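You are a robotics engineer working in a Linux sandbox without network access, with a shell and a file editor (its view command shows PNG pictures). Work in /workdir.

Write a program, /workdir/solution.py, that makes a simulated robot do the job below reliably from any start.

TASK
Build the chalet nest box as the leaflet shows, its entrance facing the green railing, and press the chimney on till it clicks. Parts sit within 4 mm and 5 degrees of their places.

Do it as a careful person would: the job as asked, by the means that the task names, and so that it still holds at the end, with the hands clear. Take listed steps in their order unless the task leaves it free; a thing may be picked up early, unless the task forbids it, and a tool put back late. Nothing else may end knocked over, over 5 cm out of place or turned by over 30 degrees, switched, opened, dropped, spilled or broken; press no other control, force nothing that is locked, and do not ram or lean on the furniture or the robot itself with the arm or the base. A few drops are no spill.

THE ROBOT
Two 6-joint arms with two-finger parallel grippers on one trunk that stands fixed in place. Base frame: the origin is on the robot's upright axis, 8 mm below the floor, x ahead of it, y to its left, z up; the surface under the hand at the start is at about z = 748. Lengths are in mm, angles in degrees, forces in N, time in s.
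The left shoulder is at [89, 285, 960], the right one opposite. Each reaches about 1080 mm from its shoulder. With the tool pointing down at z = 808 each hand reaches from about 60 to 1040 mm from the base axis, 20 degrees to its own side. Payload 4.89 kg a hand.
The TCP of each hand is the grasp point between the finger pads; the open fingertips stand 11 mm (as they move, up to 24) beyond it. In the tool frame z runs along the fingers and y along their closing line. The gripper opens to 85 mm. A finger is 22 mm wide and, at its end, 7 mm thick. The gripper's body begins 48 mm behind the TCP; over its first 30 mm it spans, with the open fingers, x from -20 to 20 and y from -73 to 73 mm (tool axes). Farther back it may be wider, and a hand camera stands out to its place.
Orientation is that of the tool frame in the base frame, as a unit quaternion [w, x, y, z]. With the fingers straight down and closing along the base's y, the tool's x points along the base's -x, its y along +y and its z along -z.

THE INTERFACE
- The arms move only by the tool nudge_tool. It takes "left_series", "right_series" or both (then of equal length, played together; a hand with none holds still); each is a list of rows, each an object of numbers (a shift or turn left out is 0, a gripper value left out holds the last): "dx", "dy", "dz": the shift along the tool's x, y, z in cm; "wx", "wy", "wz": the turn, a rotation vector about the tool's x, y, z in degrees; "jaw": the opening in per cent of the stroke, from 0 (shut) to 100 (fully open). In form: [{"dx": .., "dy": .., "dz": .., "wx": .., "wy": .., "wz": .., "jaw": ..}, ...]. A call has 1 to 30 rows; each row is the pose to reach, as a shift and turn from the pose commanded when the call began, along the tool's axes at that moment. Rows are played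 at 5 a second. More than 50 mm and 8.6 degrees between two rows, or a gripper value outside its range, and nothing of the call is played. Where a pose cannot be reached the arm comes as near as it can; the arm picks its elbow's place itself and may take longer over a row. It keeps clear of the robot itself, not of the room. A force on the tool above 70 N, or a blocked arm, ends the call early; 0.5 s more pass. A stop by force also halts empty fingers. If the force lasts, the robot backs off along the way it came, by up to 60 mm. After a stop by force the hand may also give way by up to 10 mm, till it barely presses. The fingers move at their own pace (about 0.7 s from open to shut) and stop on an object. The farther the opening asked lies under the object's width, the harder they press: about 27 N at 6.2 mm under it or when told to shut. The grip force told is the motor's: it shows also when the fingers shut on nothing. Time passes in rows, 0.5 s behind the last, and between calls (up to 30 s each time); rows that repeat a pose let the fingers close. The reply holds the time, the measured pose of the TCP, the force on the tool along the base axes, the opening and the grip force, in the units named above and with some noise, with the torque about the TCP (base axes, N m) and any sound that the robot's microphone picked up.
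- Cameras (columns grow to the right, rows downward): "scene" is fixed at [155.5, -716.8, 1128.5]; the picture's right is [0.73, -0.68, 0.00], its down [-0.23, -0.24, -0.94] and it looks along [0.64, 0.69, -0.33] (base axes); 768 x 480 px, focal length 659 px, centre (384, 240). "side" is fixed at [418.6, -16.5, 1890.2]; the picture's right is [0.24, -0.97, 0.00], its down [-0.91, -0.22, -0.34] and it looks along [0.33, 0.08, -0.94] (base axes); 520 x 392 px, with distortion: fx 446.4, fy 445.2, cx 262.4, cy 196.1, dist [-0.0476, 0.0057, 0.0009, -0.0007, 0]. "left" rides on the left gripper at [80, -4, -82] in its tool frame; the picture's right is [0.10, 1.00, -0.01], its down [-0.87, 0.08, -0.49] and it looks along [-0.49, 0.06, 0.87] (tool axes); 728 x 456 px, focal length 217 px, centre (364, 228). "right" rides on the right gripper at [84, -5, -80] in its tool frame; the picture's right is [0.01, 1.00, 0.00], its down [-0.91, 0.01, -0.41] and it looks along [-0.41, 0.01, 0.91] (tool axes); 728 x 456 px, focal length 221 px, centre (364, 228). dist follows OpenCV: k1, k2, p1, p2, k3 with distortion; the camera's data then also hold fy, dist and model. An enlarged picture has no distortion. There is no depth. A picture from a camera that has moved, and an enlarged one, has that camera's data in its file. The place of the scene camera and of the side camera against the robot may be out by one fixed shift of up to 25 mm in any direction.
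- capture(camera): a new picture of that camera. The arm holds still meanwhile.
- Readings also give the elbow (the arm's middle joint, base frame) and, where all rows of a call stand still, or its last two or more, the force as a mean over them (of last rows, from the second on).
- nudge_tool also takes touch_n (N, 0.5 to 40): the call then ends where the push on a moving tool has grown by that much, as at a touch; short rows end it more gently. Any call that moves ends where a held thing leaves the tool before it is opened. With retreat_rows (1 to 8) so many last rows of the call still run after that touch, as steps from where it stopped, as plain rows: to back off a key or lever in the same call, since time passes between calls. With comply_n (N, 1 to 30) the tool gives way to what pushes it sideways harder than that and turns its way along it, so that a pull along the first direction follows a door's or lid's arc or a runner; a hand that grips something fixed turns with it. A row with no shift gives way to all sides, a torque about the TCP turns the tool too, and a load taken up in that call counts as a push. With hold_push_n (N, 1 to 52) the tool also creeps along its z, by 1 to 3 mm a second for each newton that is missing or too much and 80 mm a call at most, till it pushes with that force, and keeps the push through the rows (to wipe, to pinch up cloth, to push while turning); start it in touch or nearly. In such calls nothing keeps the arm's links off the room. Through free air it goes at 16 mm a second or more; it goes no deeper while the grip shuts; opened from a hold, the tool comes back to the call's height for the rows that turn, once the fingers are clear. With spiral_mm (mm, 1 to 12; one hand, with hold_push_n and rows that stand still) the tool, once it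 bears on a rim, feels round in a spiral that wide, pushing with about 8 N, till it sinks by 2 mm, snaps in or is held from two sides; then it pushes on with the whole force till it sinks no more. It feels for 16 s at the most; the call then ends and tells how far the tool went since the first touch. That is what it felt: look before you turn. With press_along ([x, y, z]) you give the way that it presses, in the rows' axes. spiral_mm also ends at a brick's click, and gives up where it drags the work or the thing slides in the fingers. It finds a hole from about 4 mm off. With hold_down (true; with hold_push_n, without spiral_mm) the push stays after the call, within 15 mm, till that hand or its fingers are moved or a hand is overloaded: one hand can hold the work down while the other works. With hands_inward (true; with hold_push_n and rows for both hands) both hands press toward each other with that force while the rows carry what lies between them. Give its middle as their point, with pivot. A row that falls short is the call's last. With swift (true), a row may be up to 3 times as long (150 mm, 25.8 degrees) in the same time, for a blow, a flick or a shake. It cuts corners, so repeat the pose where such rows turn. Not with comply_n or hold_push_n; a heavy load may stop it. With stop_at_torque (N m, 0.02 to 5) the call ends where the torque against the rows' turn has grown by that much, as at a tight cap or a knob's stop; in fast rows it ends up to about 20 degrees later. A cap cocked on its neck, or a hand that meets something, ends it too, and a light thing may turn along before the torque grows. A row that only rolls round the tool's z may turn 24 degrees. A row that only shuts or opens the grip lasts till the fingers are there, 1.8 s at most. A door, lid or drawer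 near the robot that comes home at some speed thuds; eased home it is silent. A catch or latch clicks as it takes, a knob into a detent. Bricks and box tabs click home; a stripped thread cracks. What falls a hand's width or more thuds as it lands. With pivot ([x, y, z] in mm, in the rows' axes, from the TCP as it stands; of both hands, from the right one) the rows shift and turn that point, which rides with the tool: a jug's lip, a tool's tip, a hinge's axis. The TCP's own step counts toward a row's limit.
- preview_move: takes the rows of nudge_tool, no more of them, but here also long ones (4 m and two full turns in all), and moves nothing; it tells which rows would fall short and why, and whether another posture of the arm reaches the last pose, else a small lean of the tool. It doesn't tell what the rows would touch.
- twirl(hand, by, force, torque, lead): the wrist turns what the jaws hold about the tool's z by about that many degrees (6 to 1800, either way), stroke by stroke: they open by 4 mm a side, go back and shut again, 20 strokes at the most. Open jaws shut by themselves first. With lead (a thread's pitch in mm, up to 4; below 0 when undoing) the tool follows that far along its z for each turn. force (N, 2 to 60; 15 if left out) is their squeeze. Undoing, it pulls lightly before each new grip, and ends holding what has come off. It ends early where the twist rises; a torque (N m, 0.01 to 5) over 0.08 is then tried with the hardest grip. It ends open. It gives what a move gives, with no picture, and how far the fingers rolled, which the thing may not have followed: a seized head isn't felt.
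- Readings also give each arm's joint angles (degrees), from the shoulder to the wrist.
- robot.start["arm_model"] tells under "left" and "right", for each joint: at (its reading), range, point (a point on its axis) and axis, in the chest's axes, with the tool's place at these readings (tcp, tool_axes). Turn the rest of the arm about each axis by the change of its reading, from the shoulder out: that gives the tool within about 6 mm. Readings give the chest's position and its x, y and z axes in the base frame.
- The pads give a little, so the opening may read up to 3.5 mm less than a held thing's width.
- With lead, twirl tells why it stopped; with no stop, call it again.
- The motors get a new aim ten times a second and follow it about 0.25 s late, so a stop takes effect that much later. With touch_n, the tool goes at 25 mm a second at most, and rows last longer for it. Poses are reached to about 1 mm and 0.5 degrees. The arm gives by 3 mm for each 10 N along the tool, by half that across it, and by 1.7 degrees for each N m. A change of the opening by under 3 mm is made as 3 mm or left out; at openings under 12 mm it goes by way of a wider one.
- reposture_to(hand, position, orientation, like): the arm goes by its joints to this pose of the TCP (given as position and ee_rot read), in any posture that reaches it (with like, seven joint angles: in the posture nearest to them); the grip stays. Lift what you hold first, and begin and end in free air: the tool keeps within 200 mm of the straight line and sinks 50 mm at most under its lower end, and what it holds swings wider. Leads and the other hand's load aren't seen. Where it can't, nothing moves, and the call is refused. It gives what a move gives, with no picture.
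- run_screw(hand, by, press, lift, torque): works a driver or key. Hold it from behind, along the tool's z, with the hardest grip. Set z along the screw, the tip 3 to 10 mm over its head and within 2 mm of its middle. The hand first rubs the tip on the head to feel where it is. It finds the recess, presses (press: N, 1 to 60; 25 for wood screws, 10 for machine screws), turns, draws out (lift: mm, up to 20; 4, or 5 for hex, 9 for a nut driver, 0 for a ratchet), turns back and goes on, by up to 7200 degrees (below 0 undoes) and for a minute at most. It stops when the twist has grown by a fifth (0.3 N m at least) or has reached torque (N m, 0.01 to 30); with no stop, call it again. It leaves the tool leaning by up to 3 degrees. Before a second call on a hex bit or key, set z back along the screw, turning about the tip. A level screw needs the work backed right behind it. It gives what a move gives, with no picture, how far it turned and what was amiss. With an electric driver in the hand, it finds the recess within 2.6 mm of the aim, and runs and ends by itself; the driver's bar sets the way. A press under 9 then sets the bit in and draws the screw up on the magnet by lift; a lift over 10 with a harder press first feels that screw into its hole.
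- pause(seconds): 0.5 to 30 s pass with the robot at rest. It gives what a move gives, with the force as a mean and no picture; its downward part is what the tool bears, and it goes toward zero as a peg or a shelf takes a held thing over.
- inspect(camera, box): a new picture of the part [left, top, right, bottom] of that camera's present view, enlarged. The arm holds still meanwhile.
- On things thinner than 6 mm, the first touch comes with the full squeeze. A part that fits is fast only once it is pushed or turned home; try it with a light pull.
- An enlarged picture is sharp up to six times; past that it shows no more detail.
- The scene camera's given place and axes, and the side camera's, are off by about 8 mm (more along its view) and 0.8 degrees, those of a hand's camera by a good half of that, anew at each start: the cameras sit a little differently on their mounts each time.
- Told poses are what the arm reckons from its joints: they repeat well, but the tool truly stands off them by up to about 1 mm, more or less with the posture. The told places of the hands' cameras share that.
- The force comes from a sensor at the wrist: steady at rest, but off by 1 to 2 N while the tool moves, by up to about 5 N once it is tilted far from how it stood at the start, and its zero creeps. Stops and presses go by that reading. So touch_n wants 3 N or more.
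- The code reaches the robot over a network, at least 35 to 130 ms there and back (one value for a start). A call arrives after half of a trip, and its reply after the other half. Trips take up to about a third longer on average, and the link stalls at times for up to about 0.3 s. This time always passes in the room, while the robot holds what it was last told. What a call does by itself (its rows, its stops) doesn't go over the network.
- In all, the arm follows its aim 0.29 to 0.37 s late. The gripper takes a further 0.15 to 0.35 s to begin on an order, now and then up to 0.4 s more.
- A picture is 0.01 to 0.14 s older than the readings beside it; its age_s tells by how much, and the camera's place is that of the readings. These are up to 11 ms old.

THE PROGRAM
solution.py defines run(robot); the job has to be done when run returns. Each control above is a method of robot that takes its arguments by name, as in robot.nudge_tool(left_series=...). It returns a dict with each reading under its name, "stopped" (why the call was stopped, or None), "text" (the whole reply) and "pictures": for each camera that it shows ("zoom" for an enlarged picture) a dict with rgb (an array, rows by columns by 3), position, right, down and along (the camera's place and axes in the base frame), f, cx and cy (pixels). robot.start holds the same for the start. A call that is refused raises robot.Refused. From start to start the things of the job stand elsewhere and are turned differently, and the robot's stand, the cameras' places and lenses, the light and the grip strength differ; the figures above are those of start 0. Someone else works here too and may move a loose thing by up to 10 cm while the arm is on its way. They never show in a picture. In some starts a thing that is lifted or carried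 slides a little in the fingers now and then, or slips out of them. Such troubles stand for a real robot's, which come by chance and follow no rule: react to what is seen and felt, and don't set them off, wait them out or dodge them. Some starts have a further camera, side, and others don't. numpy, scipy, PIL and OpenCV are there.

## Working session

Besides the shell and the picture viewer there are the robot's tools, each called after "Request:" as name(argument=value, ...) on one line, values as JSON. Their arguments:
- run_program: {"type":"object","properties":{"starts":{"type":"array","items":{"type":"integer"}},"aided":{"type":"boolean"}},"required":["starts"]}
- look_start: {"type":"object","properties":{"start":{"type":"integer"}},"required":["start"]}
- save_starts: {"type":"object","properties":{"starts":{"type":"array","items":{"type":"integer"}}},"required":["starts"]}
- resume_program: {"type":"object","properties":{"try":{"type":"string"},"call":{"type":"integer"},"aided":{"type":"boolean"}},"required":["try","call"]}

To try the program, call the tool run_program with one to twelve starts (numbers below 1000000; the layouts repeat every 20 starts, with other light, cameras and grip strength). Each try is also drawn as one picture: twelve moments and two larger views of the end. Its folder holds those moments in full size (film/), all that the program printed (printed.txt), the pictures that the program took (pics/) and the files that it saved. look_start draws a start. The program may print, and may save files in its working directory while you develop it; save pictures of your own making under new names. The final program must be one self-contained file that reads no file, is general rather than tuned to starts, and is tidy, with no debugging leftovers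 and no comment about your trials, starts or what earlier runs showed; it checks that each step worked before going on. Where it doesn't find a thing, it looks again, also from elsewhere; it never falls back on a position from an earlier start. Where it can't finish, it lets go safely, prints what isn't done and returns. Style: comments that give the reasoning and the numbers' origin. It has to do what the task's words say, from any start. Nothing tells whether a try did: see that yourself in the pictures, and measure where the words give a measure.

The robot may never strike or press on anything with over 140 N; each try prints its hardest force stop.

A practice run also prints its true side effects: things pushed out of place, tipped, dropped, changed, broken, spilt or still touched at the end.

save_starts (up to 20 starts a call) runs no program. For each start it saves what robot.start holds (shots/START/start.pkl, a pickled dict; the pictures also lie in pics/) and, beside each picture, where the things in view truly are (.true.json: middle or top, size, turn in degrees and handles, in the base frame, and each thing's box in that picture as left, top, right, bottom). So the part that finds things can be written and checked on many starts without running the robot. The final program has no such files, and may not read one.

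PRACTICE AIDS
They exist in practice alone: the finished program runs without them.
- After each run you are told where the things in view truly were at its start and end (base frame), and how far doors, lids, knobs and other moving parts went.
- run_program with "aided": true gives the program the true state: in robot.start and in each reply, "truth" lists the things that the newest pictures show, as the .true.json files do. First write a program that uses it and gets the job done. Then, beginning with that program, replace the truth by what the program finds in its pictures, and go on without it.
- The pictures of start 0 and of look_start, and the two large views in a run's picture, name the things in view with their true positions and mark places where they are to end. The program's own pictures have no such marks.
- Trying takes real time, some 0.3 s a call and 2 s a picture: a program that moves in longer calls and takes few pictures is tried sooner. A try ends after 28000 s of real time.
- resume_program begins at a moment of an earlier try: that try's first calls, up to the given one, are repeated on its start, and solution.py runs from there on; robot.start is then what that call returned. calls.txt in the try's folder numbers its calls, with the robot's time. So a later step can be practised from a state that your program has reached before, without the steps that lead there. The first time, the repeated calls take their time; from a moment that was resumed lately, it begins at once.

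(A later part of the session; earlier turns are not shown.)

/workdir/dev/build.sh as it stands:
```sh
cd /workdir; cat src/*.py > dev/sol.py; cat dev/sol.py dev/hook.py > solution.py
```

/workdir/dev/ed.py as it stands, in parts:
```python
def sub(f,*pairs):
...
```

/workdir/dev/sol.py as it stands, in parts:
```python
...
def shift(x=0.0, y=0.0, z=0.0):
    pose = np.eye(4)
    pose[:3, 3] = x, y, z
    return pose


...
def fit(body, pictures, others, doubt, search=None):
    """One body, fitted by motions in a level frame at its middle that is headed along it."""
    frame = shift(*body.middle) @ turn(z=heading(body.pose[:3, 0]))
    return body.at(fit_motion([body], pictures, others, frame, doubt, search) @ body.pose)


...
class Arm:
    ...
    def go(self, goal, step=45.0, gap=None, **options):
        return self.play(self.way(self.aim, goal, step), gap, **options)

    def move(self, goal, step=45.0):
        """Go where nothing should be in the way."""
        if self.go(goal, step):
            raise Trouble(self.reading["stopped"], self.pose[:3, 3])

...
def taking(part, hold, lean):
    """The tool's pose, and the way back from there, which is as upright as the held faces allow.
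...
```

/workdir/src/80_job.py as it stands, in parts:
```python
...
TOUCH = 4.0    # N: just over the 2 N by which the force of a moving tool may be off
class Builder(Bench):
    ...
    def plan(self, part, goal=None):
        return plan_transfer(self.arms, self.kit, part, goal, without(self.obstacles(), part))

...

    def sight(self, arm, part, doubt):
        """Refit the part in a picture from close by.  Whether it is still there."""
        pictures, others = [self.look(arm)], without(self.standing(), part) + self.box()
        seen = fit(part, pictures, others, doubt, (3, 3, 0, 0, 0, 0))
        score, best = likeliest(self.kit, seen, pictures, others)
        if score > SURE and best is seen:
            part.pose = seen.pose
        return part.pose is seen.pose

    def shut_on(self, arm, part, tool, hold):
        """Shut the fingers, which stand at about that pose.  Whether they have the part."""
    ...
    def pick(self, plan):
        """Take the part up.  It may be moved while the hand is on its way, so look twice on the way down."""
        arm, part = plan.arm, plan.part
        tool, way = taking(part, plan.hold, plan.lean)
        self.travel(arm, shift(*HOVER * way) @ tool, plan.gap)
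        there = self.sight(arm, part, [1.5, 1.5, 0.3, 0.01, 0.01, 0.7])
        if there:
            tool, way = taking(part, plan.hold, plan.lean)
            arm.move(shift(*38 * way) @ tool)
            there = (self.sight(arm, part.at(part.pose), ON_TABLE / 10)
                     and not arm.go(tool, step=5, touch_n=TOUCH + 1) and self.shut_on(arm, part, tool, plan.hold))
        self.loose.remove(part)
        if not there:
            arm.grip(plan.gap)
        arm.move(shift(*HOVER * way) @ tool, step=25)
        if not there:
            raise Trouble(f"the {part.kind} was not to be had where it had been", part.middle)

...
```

```bash
cd /workdir && cat src/50_arms.py src/60_plans.py
```

```text
# ======================================================================================
# The arms: what they reach, the room they take up, and how they are moved
# ======================================================================================

STROKE = 85.0
MOST_STRETCH = 808.0    # of 817 mm with a straight elbow: 17 degrees of bend are left
MOST_ROLL = 168.0       # the last joint ends at 175 degrees


class Trouble(Exception):
    """A step has not worked.  `spot` is where things may no longer be as they were."""

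    def __init__(self, message, spot=None):
        super().__init__(message)
        self.spot = spot


def hand_spheres(gap):
    """Spheres (x, y, z, radius) round the fingers, knuckles, body and camera, in the tool frame."""
    inner, tip = gap / 2, fingertip(gap)
    # Small ones mark a finger's corners: it is 7 mm thick at the tip, 13.5 mm from 7 mm behind it.
    half = [(x, inner + out - 1, tip - back - 1, 1.2) for x in (-10, -3.5, 3.5, 10)
            for out, back in ((2, 0), (7, 0), (13, 7), (13.5, 20), (13.5, 33))]
    half += [(0, inner + 7, tip - 15, 6.5), (0, inner + 16, tip - 52, 18),
             (0, inner / 2 + 44, tip / 2 - 62, 13), (0, 55, -70, 19), (0, 20, -68, 19)]
    middle = [(0, 0, -120, 42), (0, 0, -160, 42), (0, 0, -200, 45), (-45, 0, -103, 25),
              (55, -4, -105, 15), (92, -4, -95, 28)]
    return np.vstack([half, np.array(half) * [1, -1, 1, 1], middle])


class Arm:
    """One arm.  Its geometry takes single tool poses as well as arrays of them."""

    def __init__(self, robot, hand):
        self.robot, self.hand, self.side = robot, hand, SIDE[hand]
        self.camera = Camera()
        model = robot.start["arm_model"][hand]
        self.base = np.add(robot.start["chest position"], model["point"][0])
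        self.reading = robot.start
        self.aim = self.pose    # the pose last commanded, from which rows are counted
        self.held = None        # a body whose pose is given in the tool frame
        self.clicks = 0

    # The links' lengths and offsets below are those between the joint axes of the arm model.

    def _wrist(self, poses):
        """The wrist's centre from the base, the axis of shoulder and elbow, and the fifth axis."""
        wrist = poses[..., :3, 3] - 242 * poses[..., :3, 2] - self.base
        away = np.maximum(np.hypot(wrist[..., 0], wrist[..., 1]), 135)
        azimuth = np.arctan2(wrist[..., 1], wrist[..., 0]) + self.side * np.arcsin(134 / away)
        across = np.stack([-np.sin(azimuth), np.cos(azimuth), 0 * azimuth], -1)
        return wrist, self.side * across, unit(np.cross(poses[..., :3, 2], across))

    def stretch(self, poses):
        """The distance that upper arm and forearm have to span."""
        wrist, outward, fifth = self._wrist(poses)
        return np.linalg.norm(wrist - 100 * fifth + 134 * outward, axis=-1)

    def roll(self, poses):
        fifth = self._wrist(poses)[2]
        return np.degrees(np.arctan2(dot(fifth, poses[..., :3, 1]), -dot(fifth, poses[..., :3, 0])))

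    def reaches(self, poses):
        return (self.stretch(poses) < MOST_STRETCH) & (np.abs(self.roll(poses)) < MOST_ROLL)

    def posed(self, position, pointing, roll):
        """The tool's pose from where it points and the angle of the last joint."""
        pose = shift(*position) @ turn(*swing(-UP, pointing)) @ turn(y=180)
        return pose @ turn(z=roll - self.roll(pose))

    def spheres(self, poses, gap):
        """Centres (poses x spheres x 3) and radii of spheres round hand, wrist and forearm."""
        hand = hand_spheres(gap)
        wrist, outward, fifth = self._wrist(poses)
        knee = wrist - 100 * fifth
        end = knee + 134 * outward
        span = np.linalg.norm(end, axis=-1, keepdims=True)
        along = np.minimum((span ** 2 + 425 ** 2 - 392 ** 2) / (2 * span), 425)
        elbow = (along * end + np.sqrt(425 ** 2 - along ** 2) * np.cross(end, self.side * outward)) / span
        links = [wrist, knee] + [end + share * (elbow - end) for share in np.linspace(0, 1, 6)]
        centres = hand[:, :3] @ poses[:, :3, :3].transpose(0, 2, 1) + poses[:, None, :3, 3]
        return (np.concatenate([centres, np.stack(links, 1) + self.base], 1),
                np.r_[hand[:, 3], 68, 68, 68, 55, 55, 55, 60, 75])

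    def clearance(self, poses, gap, obstacles, held=None):
        """The least distance from the obstacles at each of the poses."""
        centres, radii = self.spheres(poses, gap)
        if held is not None:
            points = apply(held.pose, held.shape.edge[::2])
            points = points @ poses[:, :3, :3].transpose(0, 2, 1) + poses[:, None, :3, 3]
            centres, radii = np.concatenate([centres, points], 1), np.r_[radii, np.zeros(points.shape[1])]
        radii = np.broadcast_to(radii, centres.shape[:2])
        gaps = np.full(radii.shape, 60.0)
        for body in obstacles:
            close = np.linalg.norm(centres - body.middle, axis=2) < body.shape.radius + radii + gaps
            gaps[close] = np.minimum(gaps[close], body.distance(centres[close]) - radii[close])
        return gaps.min(1)

    def as_body(self, pose=None, smallest=5.0, grown=0.0):
        """Cubes round the arm's spheres, of those from a radius on."""
        pose = self.pose if pose is None else pose
        centres, radii = self.spheres(pose[None], self.gap)
        cubes = [block(*np.c_[centre - radius - grown, centre + radius + grown])
                 for centre, radius in zip(apply(inverse(pose), centres[0]), radii) if radius >= smallest]
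        return Body("arm", Shape(cubes, visible=False), pose)

    def load(self):
        """The held part, in the base frame."""
        return self.held.at(self.pose @ self.held.pose)

    def gripper(self):
        return Body("gripper", gripper_shape(self.gap), self.pose, margin=2.5)

    def way(self, start, goal, step=45.0, angle=8.0):
        """Poses along a straight line, on which the last joint never passes its stop."""
        rolls = self.roll(start), self.roll(goal)
        count = int(np.linalg.norm(goal[:3, 3] - start[:3, 3]) / step) + 1
        while True:
            poses = np.array([self.posed(blend[:, 3], blend[:, 2], roll) for blend, roll in
                              zip(np.linspace(start[:3], goal[:3], count + 1), np.linspace(*rolls, count + 1))])
            turns = Rotation.from_matrix(poses[1:, :3, :3] @ poses[:-1, :3, :3].transpose(0, 2, 1))
            excess = np.degrees(turns.magnitude().max()) / angle
            if excess <= 1:
                return poses[1:]
            count = int(count * min(excess, 4)) + 1

    @property
    def pose(self):
        turned = Rotation.from_quat(np.roll(self.reading[self.hand + "_ee_rot"], -1))
        return pose_of(self.reading[self.hand + "_position"], turned)

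    @property
    def gap(self):
        return self.reading[self.hand + "_finger_gap"]

    @property
    def force(self):
        return np.array(self.reading[self.hand + "_force"])

    @property
    def moment(self):
        """About the TCP, in N mm."""
        return 1000 * np.array(self.reading[self.hand + "_moment"])

    def play(self, poses, gap=None, **options):
        """Go through the poses, a row each.  Returns why the arm stopped early, or None."""
        for first in range(0, len(poses), 20):    # 20 rows turn by less than 180 degrees
            rows = []
            for pose in poses[first:first + 20]:
                six = as_six(inverse(self.aim) @ pose) / [10, 10, 10, 1, 1, 1]
                rows.append(dict(zip(("dx", "dy", "dz", "wx", "wy", "wz"), six.tolist())))
                if gap is not None:
                    rows[-1]["jaw"] = float(100 * gap / STROKE)
            self.reading = self.robot.nudge_tool(**{self.hand + "_series": rows}, **options)
            stopped = self.reading["stopped"]
            self.clicks += len(re.findall(r"heard.*(snap|click)", self.reading["text"]))
            if self.held and ("left the tool" in (stopped or "") or self.gap < 5):
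                part, self.held, self.aim = self.load(), None, self.pose
                raise Trouble(f"the {part.kind} slipped out of the fingers", part.middle)
            if stopped:    # the commanded pose then lies on the line, as far along as the tool got
                line = unit(pose[:3, 3] - self.aim[:3, 3])
                pose = shift(*line * dot(self.pose[:3, 3] - pose[:3, 3], line)) @ pose
            # The joints stick by up to 1 mm and half a degree, which is no error of the aim.
            miss = as_six(inverse(pose) @ self.pose)
            lost = np.abs(miss / [3, 3, 3, 1.2, 1.2, 1.2]).max() > 1 and np.linalg.norm(self.force) < 10
            self.aim = pose @ motion(miss * (1 if lost else 0.1))
            if stopped:
                return stopped
        return None

    def go(self, goal, step=45.0, gap=None, **options):
        return self.play(self.way(self.aim, goal, step), gap, **options)

    def move(self, goal, step=45.0):
        """Go where nothing should be in the way."""
        if self.go(goal, step):
            raise Trouble(self.reading["stopped"], self.pose[:3, 3])

    def grip(self, gap):
        self.play([self.aim], gap)


# ======================================================================================
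# Choosing a hold on a part, and a way through the air
# ======================================================================================

HOVER = 75.0    # a part lifted so far clears the tallest loose part, a 60 mm gable
ABOVE = 24.0    # over the mouth of its joint, a part has room even if it has slid in the fingers
JOINT_DEPTH = {"long log": 20, "short log": 20, "entrance gable": 20, "plain gable": 20,
               "ridge beam": 15, "roof board": PEG_LENGTH, "chimney": TENON}
JOINT_SPAN = {"long log": CORNER_X, "short log": CORNER_Y, "entrance gable": CORNER_Y, "plain gable": CORNER_Y,
              "ridge beam": CORNER_X, "roof board": CORNER_X, "chimney": 0}

# Where the fingers take a part: y of the held strip, its width, heights of the fingertips over
# the part's foot, and places along it.  Logs are held deep, so that they cannot rock; gables
# above the entrance; boards by the batten; the chimney by its overhanging cap.
ALONG = (0, 20, -20, 36, -36)
LOG_HOLDS = [(0, 14, (15, 27), ALONG)]
GABLE_HOLDS = [(0, 14, (31,), (0, 15, -15)), (0, 14, (14,), (46, -46))]
HOLDS = {"long log": LOG_HOLDS, "short log": LOG_HOLDS, "entrance gable": GABLE_HOLDS, "plain gable": GABLE_HOLDS,
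         "ridge beam": [(0, 14, (10, 20), ALONG)], "roof board": [(BATTEN_Y, 14, (10,), (0, 15, -15))],
         "chimney": [(0, 32, (20,), (0,))]}
# A part that has fallen flat is taken by its foot and top: their distance, and places along it.
FLAT_HOLDS = {"long log": (LOG_HEIGHT, (36, -36)), "short log": (LOG_HEIGHT, (33, -33)),
              "entrance gable": (59.5, (0,)), "plain gable": (59.5, (0,)), "ridge beam": (RIDGE_HEIGHT, (36, -36))}
SPARE, LEAST_SPARE = 12.0, 6.0    # the fingers open so much wider than the part
PITCHES = (0, 12, -12, 24, -24, 35, -35, 45, -45, 55, -55)
LEANS = (0, 8, -8, 16, -16, 23, -23)

Hold = namedtuple("Hold", "cost tool width")    # the tool's pose in the part's frame
Plan = namedtuple("Plan", "cost arm part hold lean gap")
NO_WAY = 1000.0


def twists(kind):
    """The turns about its upright after which a part is the same as before."""
    return [turn(z=yaw) for yaw in range(0, 360, {"chimney": 90, "roof board": 360}.get(kind, 180))]


def holds_on(kit, kind, strip, width, heights, places):
    """Holds on a strip (a frame with y across it).  Pitching the hand over it stretches the reach."""
    width, heights, places = (np.multiply(size, kit.scale) for size in (width, heights, places))
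    spheres = hand_spheres(width + 10)
    for yaw, pitch, height, x in itertools.product(range(0, 360, 90 if kind == "chimney" else 180),
                                                   PITCHES, heights, places):
        # The pads' middle, 10 mm behind their 22 mm wide ends, lies so far over their lowest corner.
        rise = 10 * np.cos(np.radians(pitch)) + 11 * np.sin(np.radians(abs(pitch)))
        tool = (kit.scaled(strip) @ shift(x, 0, height + rise) @ turn(z=yaw) @ turn(y=180 + pitch)
                @ shift(z=10 - fingertip(width)))
        if (kit.shapes[kind].distance(apply(tool, spheres[:, :3])) > spheres[:, 3]).all():
            yield Hold(abs(pitch) * (1 + abs(pitch) / 60) + 0.7 * abs(x) + 2 * (height - heights[0]), tool, width)


@functools.cache
def holds(kit, kind, flat=False):
    """All holds on a part that stands, or that lies flat; the plainest come first."""
    if flat:
        width, places = FLAT_HOLDS[kind]
        strips = [(shift(0, y, width / 2) @ turn(x=90 * np.sign(y)), width, (3.5,), places) for y in THICK]
    else:
        strips = [(shift(y=y), *rest) for y, *rest in HOLDS[kind]]
    return sorted((hold for strip in strips for hold in holds_on(kit, kind, *strip)), key=lambda hold: hold.cost)


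def taking(part, hold, lean):
    """The tool's pose, and the way back from there, which is as upright as the held faces allow.

    Leaning fingers tip the part on its foot's edge as they shut.
    """
    edge = hold.tool[1, 3] - np.sign(lean) * hold.width / 2
    across = (part.pose @ hold.tool)[:3, 1]
    tool = part.pose @ shift(y=edge) @ turn(x=lean) @ shift(y=-edge) @ hold.tool
    return tool, unit(UP - across[2] * across)


def access_cost(arm, tool, way, gap, obstacles, held=None):
    """What speaks against coming to this pose in a straight line from tool + way.

    The weights make a millimetre of missing room as bad as 4 degrees of pitch, and keep the
    arm off the ends of its reach and roll, and on its own side, where there is a choice.
    """
    poses = np.array([shift(*way * share) @ tool for share in (0, 0.15, 0.35, 0.65, 1)])
    if not arm.reaches(poses).all():
        return np.inf
    room = arm.clearance(poses, gap, obstacles, held).min()
    if room < 1.2:
        return np.inf
    return (0.6 * max(arm.stretch(poses).max() - 775, 0) + 4 * max(7 - room, 0) + 20 * max(2.5 - room, 0)
            + 0.6 * max(np.abs(arm.roll(poses)).max() - 130, 0) + 0.02 * abs(arm.roll(tool))
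            + 0.03 * abs(tool[1, 3] - arm.base[1]))


def placing_cost(arm, kind, goal, hold, obstacles):
    """What speaks against setting a part so held at the goal, and the goal's easiest twist."""
    way = goal[:3, 2] * (JOINT_DEPTH[kind] + ABOVE)
    return min(((access_cost(arm, goal @ twist @ hold.tool, way, hold.width + SPARE, obstacles), twist)
                for twist in twists(kind)), key=lambda option: option[0])


def plan_transfer(arms, kit, part, goal, obstacles):
    """The easiest way to take the part up and, if a goal is given, to set it there in that hold."""
    best = Plan(NO_WAY, None, part, None, 0, 0)
    choice = holds(kit, part.kind)
    if goal is None and part.kind in FLAT_HOLDS and tilt(part.pose) > 40:
        choice = holds(kit, part.kind, flat=True)
    leans = LEANS if part.kind in FLAT_HOLDS and tilt(part.pose) < 40 else (0,)
    for hold, arm in itertools.product(choice, arms):
        if hold.cost >= best.cost:
            break
        if tilt(part.pose @ hold.tool) < 115 or arm.stretch(part.pose @ hold.tool) > MOST_STRETCH + 110:
            continue    # no lean makes up for that
        placing = 0 if goal is None else placing_cost(arm, part.kind, goal, hold, obstacles)[0]
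        for lean, spare in itertools.product(leans, (SPARE, LEAST_SPARE)):
            cost = hold.cost + placing + 4 * abs(lean) + 2.5 * (SPARE - spare)
            if cost < best.cost:
                # Coming straight down, leaning fingers need 1.3 mm more for each degree.
                (tool, way), gap = taking(part, hold, lean), hold.width + spare + 1.3 * abs(lean)
                cost += access_cost(arm, tool, HOVER * way, gap, obstacles)
                if cost < best.cost:
                    best = Plan(cost, arm, part, hold, lean, gap)
    return best


def plan_handover(giver, taker, kit, spot, obstacles):
    """A pose for the giver and a hold for the taker, both hands leaning 45 degrees toward the part."""
    part = giver.held
    in_part = giver.as_body(smallest=0, grown=4).at(inverse(part.pose))
    spheres = hand_spheres(2 * THICK[1] + 2 * SPARE)
    free = [hold for hold in holds(kit, part.kind)
            if (in_part.distance(apply(hold.tool, spheres[:, :3])) > spheres[:, 3] + 3).all()][:6]
    facing = np.sign(inverse(part.pose)[1, 2])    # 1 where the giver's fingers point along the part's y
    options = []
    for yaw in range(-60, 61, 20):
        pose = (shift(*spot) @ turn(z=yaw + 90 + 90 * facing * giver.side) @ turn(x=-45 * facing)
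                @ shift(*-part.shape.middle))
        tool = pose @ inverse(part.pose)
        cost = access_cost(giver, tool, 0 * UP, giver.gap, obstacles, part) + 0.2 * abs(yaw)
        around = obstacles + [giver.as_body(tool)]
        options += [(cost + hold.cost + access_cost(taker, pose @ hold.tool, HOVER * pose[:3, 2],
                                                    hold.width + 2 * SPARE, around), tool, hold) for hold in free]
    return min(options, key=lambda option: option[0], default=(np.inf, None, None))


class Mouths:
    """Where the two ends of a joint may truly lie, and so where to aim next.

    The pictures tell the joint's place to about 0.7 mm; the parts under its two ends each have
    0.8 mm of play besides.  An end that is aimed within 0.9 mm goes in; rounded edges lead
    some in from twice as far.
    """

    def __init__(self, half_span):
        dice = np.random.default_rng(0)
        self.half_span = half_span
        self.guesses = 0.7 * dice.standard_t(4, (3000, 1, 2)) + dice.uniform(-0.8, 0.8, (3000, 2, 2)) * (half_span > 0)
        self.belief = np.ones(len(self.guesses))

    def _misses(self, x, y, yaw):
        sway = np.radians(yaw) * self.half_span
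        return np.abs(self.guesses - [[x, y - sway], [x, y + sway]]).max(2)

    def next_aim(self, tried, caught):
        """(x, y, yaw) to try, after those ends caught with the part standing as `tried`."""
        misses = self._misses(*tried)
        self.belief *= np.where(np.where(caught, misses > 0.9, misses < 1.8), 1, 0.1).prod(1)
        steps = np.arange(-4, 4.1, 0.4)
        return max(lattice(steps, steps, (0, -0.4, 0.4) if self.half_span else (0,)),
                   key=lambda aim: (self._misses(*aim) < 0.9).all(1) @ self.belief)


def route(arm, start, goal, gap, obstacles):
    """Poses to the goal that keep clear of everything: as low and as direct as can be."""
    ends = np.array([start, goal])
    needed = min(25, arm.clearance(ends, gap, obstacles, arm.held).min() - 1)
    stretch = max(MOST_STRETCH, arm.stretch(ends).max()) + 2
    detours = sorted(itertools.product(range(0, 361, 40), (0, 30, 90, 200), (0, 30, 90, 200)), key=sum)
    for rise, *drawn_in in detours:
        height = ends[:, 2, 3].min() + rise
        corners = [shift(*unit(arm.base - end[:3, 3])[:2] * draw, max(height - end[2, 3], 0)) @ end
                   for end, draw in zip(ends, drawn_in)]
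        legs = [(a, b) for a, b in zip([start] + corners, corners + [goal]) if not np.allclose(a, b)]
        legs = legs or [(goal, goal)]
        poses = np.vstack([arm.way(a, b) for a, b in legs])
        if arm.stretch(poses).max() < stretch and arm.clearance(poses, gap, obstacles, arm.held).min() > needed:
            between = np.vstack([arm.way(a, b, 12, 4) for a, b in legs])
            if arm.clearance(between, gap, obstacles, arm.held).min() > needed:
                return poses
    return None
```

```bash
cd /workdir && cat src/70_bench.py dev/hook.py dev/rp.py dev/ed.py
```

```text
# ======================================================================================
# The bench: what stands where, kept up to date by looking
# ======================================================================================


# The first views of the left hand as (x, y, yaw, tilt); the right hand's are their mirror image.
# They are taken 330 mm over the table, which is above the leaflet's top, and differ in heading
# and tilt so that the camera's error can be told from the scene.
FIRST_VIEWS = ((600, 300, 180, 0), (780, 300, 90, 15), (560, 290, 120, 22), (790, 200, 175, 5),
               (700, 190, 265, 8), (540, 260, 220, 12))


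class Bench:
    def __init__(self, robot):
        self.robot = robot
        self.arms = [Arm(robot, hand) for hand in HANDS]
        self.scene_camera = Camera()
        self.kit = self.table = self.floor = None
        self.furniture, self.loose = [], []
        self.built = []    # bodies whose poses are given in the floor's frame

    def other(self, arm):
        return self.arms[1 - self.arms.index(arm)]

    def box(self):
        """The nest box as far as it is built."""
        return [self.floor] + [body.at(self.floor.pose @ body.pose) for body in self.built]

    def standing(self):
        """All that may hide a part, other than the box."""
        return self.furniture[:1] + self.loose

    def obstacles(self):
        return self.furniture + self.loose + (self.box() if self.floor else [])

    @staticmethod
    def loads(*arms):
        return [arm.load() for arm in arms if arm.held]

    # ---- moving through the air ----

    def fly(self, arm, goal, gap=None):
        """Take the hand to the goal, if need be by way of its parking spot.  Whether there is a way."""
        obstacles = self.obstacles() + [self.other(arm).as_body()] + self.loads(self.other(arm))
        opening, spot = arm.gap if gap is None else max(gap, arm.gap), self.parking_spots(arm)[0]
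        for stops in ([goal], [spot, goal]):
            legs = [route(arm, a, b, opening, obstacles) for a, b in zip([arm.aim] + stops, stops)]
            if all(leg is not None for leg in legs):
                if arm.play(np.vstack(legs), gap):
                    raise Trouble(arm.reading["stopped"], arm.pose[:3, 3])
                return True
        return False

    def travel(self, arm, goal, gap=None):
        self.park(self.other(arm), [goal])
        if not self.fly(arm, goal, gap):
            raise Trouble(f"the {arm.hand} hand finds no free way")

    def parking_spots(self, arm):
        """High and to its own side, above the scene camera's view; then farther and farther back."""
        return [arm.posed([x, self.table[1, 3] * share + y * arm.side, self.table[2, 3] + z], -UP, 0)
                for x, y, z, share in ((550, 380, 420, 1), (420, 450, 480, 0.5), (290, 480, 520, 0))]

    def park(self, arm, goals=()):
        """Take the hand out of the way of the other one, which is bound for those goals."""
        busy = self.other(arm)
        keep_off = self.furniture + [busy.as_body(shift(z=rise) @ pose, 10) for pose in [busy.aim, *goals]
                                     for rise in (0, 80)]
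        spots = np.array(self.parking_spots(arm))
        for spot in spots[np.argsort(-np.minimum(arm.clearance(spots, STROKE, keep_off, arm.held), 35), kind="stable")]:
            if np.linalg.norm(arm.aim[:3, 3] - spot[:3, 3]) < 20 or self.fly(arm, spot):
                return

    # ---- taking pictures ----

    def look(self, arm):
        """A hand camera's whole view."""
        rows, columns = self.robot.start["pictures"][arm.hand]["rgb"].shape[:2]
        data = self.robot.inspect(camera=arm.hand, box=[0, 0, columns, rows])["pictures"]["zoom"]
        return Picture(data, arm.camera, [arm.gripper(), self.other(arm).gripper()])

    def watch(self, point, half_width):
        """The scene camera's view of the room round a point, enlarged."""
        whole = Picture(self.robot.start["pictures"]["scene"], self.scene_camera)
        pixel, depth = whole.project(point)
        half = whole.size * np.clip(half_width * whole.focal / depth / whole.size[0], 1 / 12, 1 / 2)
        pixel = np.clip(pixel, half, whole.size - half)
        box = np.r_[pixel - half, pixel + half].round().astype(int).tolist()
        data = self.robot.inspect(camera="scene", box=box)["pictures"]["zoom"]
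        screens = [body for arm in self.arms for body in (arm.gripper(), arm.as_body(smallest=25))]
        return Picture(data, self.scene_camera, screens)

    def glance(self, point, azimuth, slant=25.0, distance=330.0):
        """A picture of the point from that side, or from as near to it as a hand can get."""
        arm = min(self.arms, key=lambda one: abs(one.base[1] - point[1]))
        for draw_in, rise in itertools.product(range(0, 320, 45), (0, 80)):
            eye = point + distance * (turn(z=azimuth) @ turn(y=slant))[:3, 2] + rise * UP
            eye[:2] += draw_in * unit(arm.base + [300, 0, 0] - eye)[:2]
            # Past the fingers, the camera's view centres 12 degrees off the tool's axis.
            poses = np.array([shift(*eye) @ turn(*swing(-UP, point - eye)) @ turn(z=yaw) @ turn(y=192)
                              @ shift(-82, 4, 81) for yaw in range(0, 360, 30)])
            poses = poses[arm.reaches(poses) & (arm.clearance(poses, STROKE, self.obstacles(), arm.held) > 30)]
            if len(poses):
                pose = poses[np.abs(arm.roll(poses)).argmin()]
                self.park(self.other(arm), [pose])
                if self.fly(arm, pose, None if arm.held else STROKE):
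                    picture = self.look(arm)
                    picture.screens += self.loads(arm)
                    return [picture]
        return []

    def look_round(self, point, count=4):
        return [picture for azimuth in np.linspace(45, 405, count, endpoint=False)
                for picture in self.glance(point, azimuth)]

    def look_over_table(self, ys):
        return [picture for y in ys for x, azimuth in ((-120, 180), (150, 0))
                for picture in self.glance(apply(self.table, [x, y, 0]), azimuth + 60 * np.sign(x * y), 12, 390)]

    # ---- finding things ----

    def survey(self):
        """Calibrate the cameras and find the table, the floor and the parts."""
        pictures = []
        for x, y, yaw, tilt in FIRST_VIEWS:
            for arm in self.arms:
                arm.go(shift(x, 25 + y * arm.side, TOLD_LEVEL + 330) @ turn(z=yaw * arm.side) @ turn(x=180)
                       @ turn(y=tilt), gap=STROKE)
                pictures.append(self.look(arm))
        for arm in self.arms:
            arm.camera.grey = table_hue([picture for picture in pictures if picture.camera is arm.camera])
        calibrate(pictures)
        self.table = find_table(pictures, table_level(pictures))
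        self.furniture = find_furniture(pictures, self.table)
        pictures += self.look_over_table((-380, 420))

        occupancy = Occupancy(pictures, self.table, self.standing())
        score, floor, kit = find_floor(pictures, occupancy)
        if score < 0.2:
            raise Trouble("the floor is not to be seen")
        (floor,), kit = adjust(pictures, [floor], kit, (4, 2.5))
        parts = find_parts(pictures, occupancy, kit, [kind for kind, _ in kit.steps],
                           [floor] + self.standing(), upright)
        (self.floor, *self.loose), self.kit = adjust(pictures, [floor] + parts, kit, (3, 2, 2))
        self.table[2, 3] = self.floor.pose[2, 3]
        self.set_up_scene_camera()

    def set_up_scene_camera(self):
        """Its place is told to some 40 mm only; the parts just found tell it better."""
        for arm in self.arms:
            self.park(arm)
        picture = self.watch(self.floor.middle, 330)
        bare = apply(self.floor.pose, lattice(range(-350, 350, 15), range(-350, 350, 15), [0]))
        bare = bare[picture.shows(bare, self.standing() + self.box())]
        self.scene_camera.grey = np.median(hue_of(picture.sample(picture.project(bare)[0][None])[0]), 0)
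        self.anchor(picture, self.box() + self.loose, [], [30, 30, 20, 1.5, 1.5, 1], (60, 60, 0, 0, 0, 0))
        self.anchor(picture, self.box() + self.loose, [], [30, 30, 20, 1.5, 1.5, 1], (4, 4, 40, 0, 0, 2))

    def anchor(self, picture, bodies, others, doubt, search):
        """Shift the picture's camera so that the bodies show where they are known to be."""
        frame = shift(*bodies[0].middle - picture.eye) @ picture.pose
        moved = fit_motion(bodies, [picture], others, frame, doubt, search)
        picture.camera.mount = inverse(picture.told) @ inverse(moved) @ picture.pose

    def missing(self):
        kinds = [kind for kind, _ in self.kit.steps]
        for body in self.built + self.loose + self.loads(*self.arms):
            kinds.remove(body.kind)
        return kinds

    def follow_parts(self, pictures):
        """Refit the loose parts that these pictures show well; forget and return those that are gone."""
        gone = []
        for part in list(self.loose):
            others = without(self.standing(), part) + self.box()
            views = [picture for picture in best_pictures(pictures, part, 4)
                     if np.linalg.norm(picture.eye - part.middle) < 500]
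            if colour_support(part, views, others)[1] < 0.25 * len(part.shape.skin):
                continue
            moved = fit(part, views, others, ON_TABLE / 5, (3, 3, 0, 0, 0, 2))
            if support(moved, views, others) > SURE:
                part.pose = moved.pose
            else:
                self.loose.remove(part)
                gone.append(part)
        return gone

    def follow_box(self, pictures, others, search=(3, 3, 0, 0, 0, 0)):
        """Refit the box, which slides at a push of 5 N.  Whether it is still about where it was."""
        moved = fit_motion(self.box(), pictures, others, self.floor.pose, [2, 2, 0.3, 0.01, 0.01, 1], search)
        box = [body.at(moved @ body.pose) for body in self.box()]
        found = np.mean([support(body, pictures, others + without(box, body)) for body in box[:1] + box[-4:]]) > SURE
        if found:
            self.floor.pose = box[0].pose
        return found

    def take_stock(self, pictures):
        """Bring what is known up to date with these pictures."""
        occupancy = Occupancy(pictures, self.table, self.furniture[:1])
        views, before = best_pictures(pictures, self.floor, 4), self.floor.pose
        if not self.follow_box(views, self.standing()):
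            for self.floor.pose in occupancy.candidates(self.floor.shape, shift(x=-15), 3, slack=12) + [before]:
                if self.follow_box(views, self.standing(), (16, 16, 0, 0, 0, 6)):
                    break
        self.follow_parts(pictures)
        if self.missing():
            occupancy = Occupancy(pictures, self.table, self.furniture[:1] + self.box())
            self.loose += find_parts(pictures, occupancy, self.kit, self.missing(), self.standing() + self.box(),
                                     lambda kind: upright(kind) + fallen(kind))




# ---- dev hooks ----
import time as _t, pickle as _pk, sys as _sys
np.set_printoptions(suppress=True,precision=1,linewidth=200)
_S={'n':0,'pics':[],'log':[]}
def _wrap(cls,name,after=None,before=None):
    f=getattr(cls,name)
    def g(self,*a,**k):
        b=before(self,*a,**k) if before else None
        r=f(self,*a,**k)
        if after: after(self,r,b,*a,**k)
        return r
    setattr(cls,name,g)
def _bl(B): return [(b.kind,b.pose.copy()) for b in B]
def _state(B):
    return dict(n=_S['n'],mount=[c.mount for c in [a.camera for a in B.arms]+[B.scene_camera]],grey=[c.grey for c in [a.camera for a in B.arms]+[B.scene_camera]],scale=B.kit and B.kit.scale,table=B.table,floor=B.floor and B.floor.pose,loose=_bl(B.loose),built=_bl(B.built),leaflet=B.furniture and B.furniture[0].pose,
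      held=[a.held and _bl([a.held])[0] for a in B.arms],aim=[a.aim for a in B.arms],reading=[{k:v for k,v in a.reading.items() if k.startswith(a.hand)} for a in B.arms])
def _pic(B,r,b,*a,**k):
    s=_state(B); s['cam']=([a.camera for a in B.arms]+[B.scene_camera]).index(r.camera); s['by']=_sys._getframe(2).f_code.co_name; _pk.dump(s,open('states.pkl','ab'))
_wrap(Bench,'look',_pic); _wrap(Bench,'watch',_pic)
_print=print
def print(*a): _print('[%d]'%_S['n'],*a,file=open('log.txt','a'))
def _sv(B,r,b):
    print('survey scale %.3f'%B.kit.scale,'table',as_six(B.table)[[0,1,2,5]],'leaflet',as_six(inverse(B.table)@B.furniture[0].pose)[[0,1,5]],'missing',B.missing(),[as_six(c.mount) for c in [a.camera for a in B.arms]+[B.scene_camera]],'cpu %.0f'%_t.process_time())
_wrap(Bench,'survey',_sv)
_wrap(Bench,'take_stock',lambda B,r,b,*a,**k: print('stock: missing',B.missing(),'new',[(p.kind,p.middle,p.pose[2,2].round(1)) for p in B.loose if p not in b],'gone',[(p.kind,p.middle) for p in b if p not in B.loose]),lambda B,*a,**k:list(B.loose))
_wrap(Builder,'pick',lambda B,r,b,p,*a:print('  picked d',as_six(inverse(b)@p.part.pose),'gap',p.arm.gap,'sup %.2f'%_S['sup']),lambda B,p,*a:(print('PICK',p.part.kind,p.part.middle,p.arm.hand,'cost %.0f pitch %.0f lean %d gap %.0f'%(p.cost,np.degrees(np.arcsin(p.hold.tool[2,0])),p.lean,p.gap),p.hold.tool[:3,3],'t',p.arm.reading['t']),p.part.pose)[1])
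_wrap(Builder,'measure',lambda B,r,b,arm,*a:print('  meas floor',as_six(inverse(b[0])@B.floor.pose)[[0,1,2,5]],'held',as_six(inverse(b[1])@arm.held.pose),'sup %.2f'%_S['sup'],'box',_S.get('box')),lambda B,arm,*a:(B.floor.pose,arm.held.pose))
_wrap(Bench,'follow_box',lambda B,r,b,*a:_S.update(box='%.2f'%np.mean(_S['log'])),lambda B,*a:_S['log'].clear())
_wrap(Builder,'sight',lambda B,r,b,*a:print('  sight',r,*['%.2f'%x for x in _S['log']]),lambda B,*a:_S['log'].clear())
_wrap(Builder,'lower',lambda B,r,b,arm,place,span:print('  down',B.offset(arm,place),'aim',min([as_six(inverse(B.steps_left()[0][1]@t)@place)[[0,1,5]] for t in twists(arm.held.kind)],key=lambda s:abs(s[2])),'F',arm.force,r))
_wrap(Builder,'confirm',lambda B,r,b,arm,kind,place:print('  confirm %.2f'%_S['sup'],as_six(inverse(B.floor.pose@place)@_S['body'].pose),'box',_S['box']))
for _n in ('hand_over','set_aside','press_chimney'): _wrap(Builder,_n,None,lambda B,*a,_n=_n:print(_n.upper()))
def _pl(A,r,b,*a,**k):
    x=[l for l in A.reading['text'].split('\n') if not l.startswith(('left','right','chest','t:')) and 'as much as was asked' not in l]
    if x: print('  !!',x)
_wrap(Arm,'play',_pl)
_support=support
def support(*a,**k):
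    _S['sup']=_support(*a,**k); _S['body']=a[0]; _S['log'].append(_S['sup']); return _S['sup']
class _R:
    def __init__(s,r): s.r=r; s.start=r.start; s.Refused=r.Refused
    def __getattr__(s,n):
        def f(**k): _S['n']+=1; return getattr(s.r,n)(**k)
        return f
_run=run
def run(robot): _run(_R(robot)); print('END cpu %.0f'%_t.process_time())

from data import *
import pickle,types
np.set_printoptions(suppress=True,precision=1,linewidth=200)
def states(d):
    f=open(d+'/states.pkl','rb'); S={}
    while True:
        try: s=pickle.load(f); S[s['n']]=s
        except EOFError: return S
def restore(B,s):
    for c,m,g in zip([a.camera for a in B.arms]+[B.scene_camera],s['mount'],s['grey']): c.mount=m; c.grey=g
    for a,aim,r in zip(B.arms,s['aim'],s['reading']): a.aim=aim; a.reading=r
    if s['table'] is not None: B.table=s['table']; B.furniture=find_furniture([],B.table); B.furniture[0].pose=s['leaflet']
    if s['scale']:
        B.kit=Kit(s['scale']); B.floor=B.kit.body('floor',s['floor']); B.loose=[B.kit.body(*b) for b in s['loose']]; B.built=[B.kit.body(*min(B.kit.steps,key=lambda st:np.abs(st[1]-b[1]).sum())) for b in s['built']]
        for a,h in zip(B.arms,s['held']): a.held=h and B.kit.body(*h)
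    return B
class Run:
    def __init__(s,d):
        s.d=d if '/' in d else 'runs/'+d.replace('_','_start'); s.S=states(s.d); s.n=int(s.d.split('start')[1].split('_')[0]); s.start=pickle.load(open(f'shots/{s.n%20}/start.pkl','rb'))
    def bench(s,n): return restore(Builder(types.SimpleNamespace(start=s.start)),s.S[n])
    def pic(s,n,B):
        st=s.S[n]; A=[Arm(B.robot,h) for h in HANDS]
        for a,r in zip(A,st['reading']): a.reading=r
        scr=[a.gripper() for a in A]+([a.as_body(smallest=25) for a in A] if st['cam']==2 else [])
        return Picture(raw(sorted(glob.glob(f'{s.d}/pics/*_zoom.png'),key=lambda f:int(os.path.basename(f).split('_')[0]))[sorted(s.S).index(n)-len(s.S)]),([a.camera for a in B.arms]+[B.scene_camera])[st['cam']],scr)
    def show(s,n,B=None,plain=False):
        B=B or s.bench(n); p=s.pic(n,B)
        if plain: p.screens=[]
        im=draw(p,[] if plain or not B.kit else B.standing()+B.box()+[a.held.at(a.pose@a.held.pose) for a in B.arms if a.held]); cv2.putText(im,f'{s.n}:{n} '+s.S[n]['by'],(3,14),0,.5,(0,255,255)); return im
def sheet(ims,n=2,k=1,f='v/a.jpg'):
    ims=[cv2.resize(i,(int(728*k),int(456*k)),interpolation=cv2.INTER_AREA if k<1 else cv2.INTER_CUBIC) for i in ims]; ims+=[ims[0]*0]*(-len(ims)%n)
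    cv2.imwrite(f,np.vstack([np.hstack(ims[i:i+n]) for i in range(0,len(ims),n)]),[1,92])
if __name__=='__main__':
    ims=[]
    for a in sys.argv[1:]:
        if '_' in a: R=Run(a); continue
        n=int(a.rstrip('p')); ims.append(R.show(min(R.S,key=lambda k:abs(k-n)),plain=a[-1]=='p'))
    sheet(ims,*((2,1) if len(ims)<5 else (3,.75)))
def replay(R,n):
    """bench at picture call n whose look/watch give the recorded pictures in turn"""
    B=R.bench(n); q=[k for k in sorted(R.S) if k>=n]
    B.look=lambda *a,**k:R.pic(q.pop(0),B); B.watch=B.look; return B
def sub(f,*pairs):
    f='/workdir/src/'+f; s=open(f).read()
    for a,b in zip(pairs[::2],pairs[1::2]):
        if isinstance(a,tuple):
            i=s.index(a[0]); j=len(s) if a[1] is None else s.index(a[1],i); s=s[:i]+b+s[j:]
        else:
            assert s.count(a)==1,(s.count(a),a); s=s.replace(a,b)
    open(f,'w').write(s)
```

```bash
cd /workdir && cat > /tmp/e.py <<'E'
import sys; sys.path.insert(0,'dev')
from ed import sub
sub('80_job.py',
'def sight(self, arm, part, doubt):','def sight(self, arm, part):',
'seen = fit(part, pictures, others, doubt, (3, 3, 0, 0, 0, 0))\n        score','seen = fit(part, pictures, others, [1.5, 1.5, 0.3, 0.01, 0.01, 0.7], (3, 3, 0, 0, 0, 0))\n        score',
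('        there = self.sight(arm, part, [1.5','        self.loose.remove(part)\n        if not there'),
'''        there = self.sight(arm, part)
        if there:
            arm.move(shift(*38 * way) @ taking(part, plan.hold, plan.lean)[0])
            there = self.sight(arm, part)
            tool, way = taking(part, plan.hold, plan.lean)
        there = there and not arm.go(tool, step=5, touch_n=TOUCH + 1) and self.shut_on(arm, part, tool, plan.hold)
''')
E
python /tmp/e.py && sh dev/build.sh
```

```text
(no output)
```

Request:
run_program(starts=[0], aided=true)

```text
start 0: the program ran to its end; ended at 575 s after 404 calls; force stops 0; side effects: nb roof0 is still touched; picture: runs/013_start0/film.png
truly, at the start (base frame, mm): nest box floor middle [713.0, 55.0, 773.0], turned -113.0 degrees; long log middle [769.0, 200.0, 767.0], turned -10.0 degrees; long log middle [898.0, 6.0, 767.0], turned -108.0 degrees; short log middle [749.0, -88.0, 767.0], turned -21.0 degrees; short log middle [600.0, -129.0, 767.0], turned -115.0 degrees; long log middle [958.0, 197.0, 767.0], turned -91.0 degrees; long log middle [815.0, 452.0, 767.0], turned 162.0 degrees; short log middle [730.0, -174.0, 767.0], turned -39.0 degrees; short log middle [877.0, -219.0, 767.0], turned -99.0 degrees; long log middle [866.0, 347.0, 767.0], turned -5.0 degrees; long log middle [1037.0, 402.0, 767.0], turned 165.0 degrees; entrance gable middle [826.0, -201.0, 777.0], turned -111.0 degrees; plain gable middle [852.0, 299.0, 777.0], turned -8.0 degrees; ridge beam middle [849.0, -332.0, 770.0], turned 0.0 degrees; roof board middle [768.0, 576.0, 759.0], turned 78.0 degrees; roof board middle [609.0, -357.0, 759.0], turned -121.0 degrees
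truly, at the end (base frame, mm): nest box floor middle [713.0, 55.0, 773.0], turned -113.0 degrees; long log middle [748.0, 99.0, 793.0], turned -23.0 degrees; long log middle [706.0, -1.0, 871.0], turned 157.0 degrees; short log middle [789.0, 23.0, 852.0], turned -113.0 degrees; short log middle [789.0, 23.0, 813.0], turned -113.0 degrees; long log middle [749.0, 99.0, 832.0], turned -23.0 degrees; long log middle [706.0, 0.0, 793.0], turned 157.0 degrees; short log middle [666.0, 75.0, 813.0], turned 67.0 degrees; short log middle [666.0, 75.0, 852.0], turned -113.0 degrees; long log middle [749.0, 98.0, 871.0], turned -23.0 degrees; long log middle [706.0, 0.0, 832.0], turned 157.0 degrees; entrance gable middle [666.0, 76.0, 901.0], turned -113.0 degrees; plain gable middle [789.0, 23.0, 901.0], turned 67.0 degrees; ridge beam middle [728.0, 49.0, 939.0], turned -23.0 degrees; roof board middle [759.0, 126.0, 932.0], turned 67.0 degrees; roof board middle [609.0, -357.0, 759.0], turned -121.0 degrees
```

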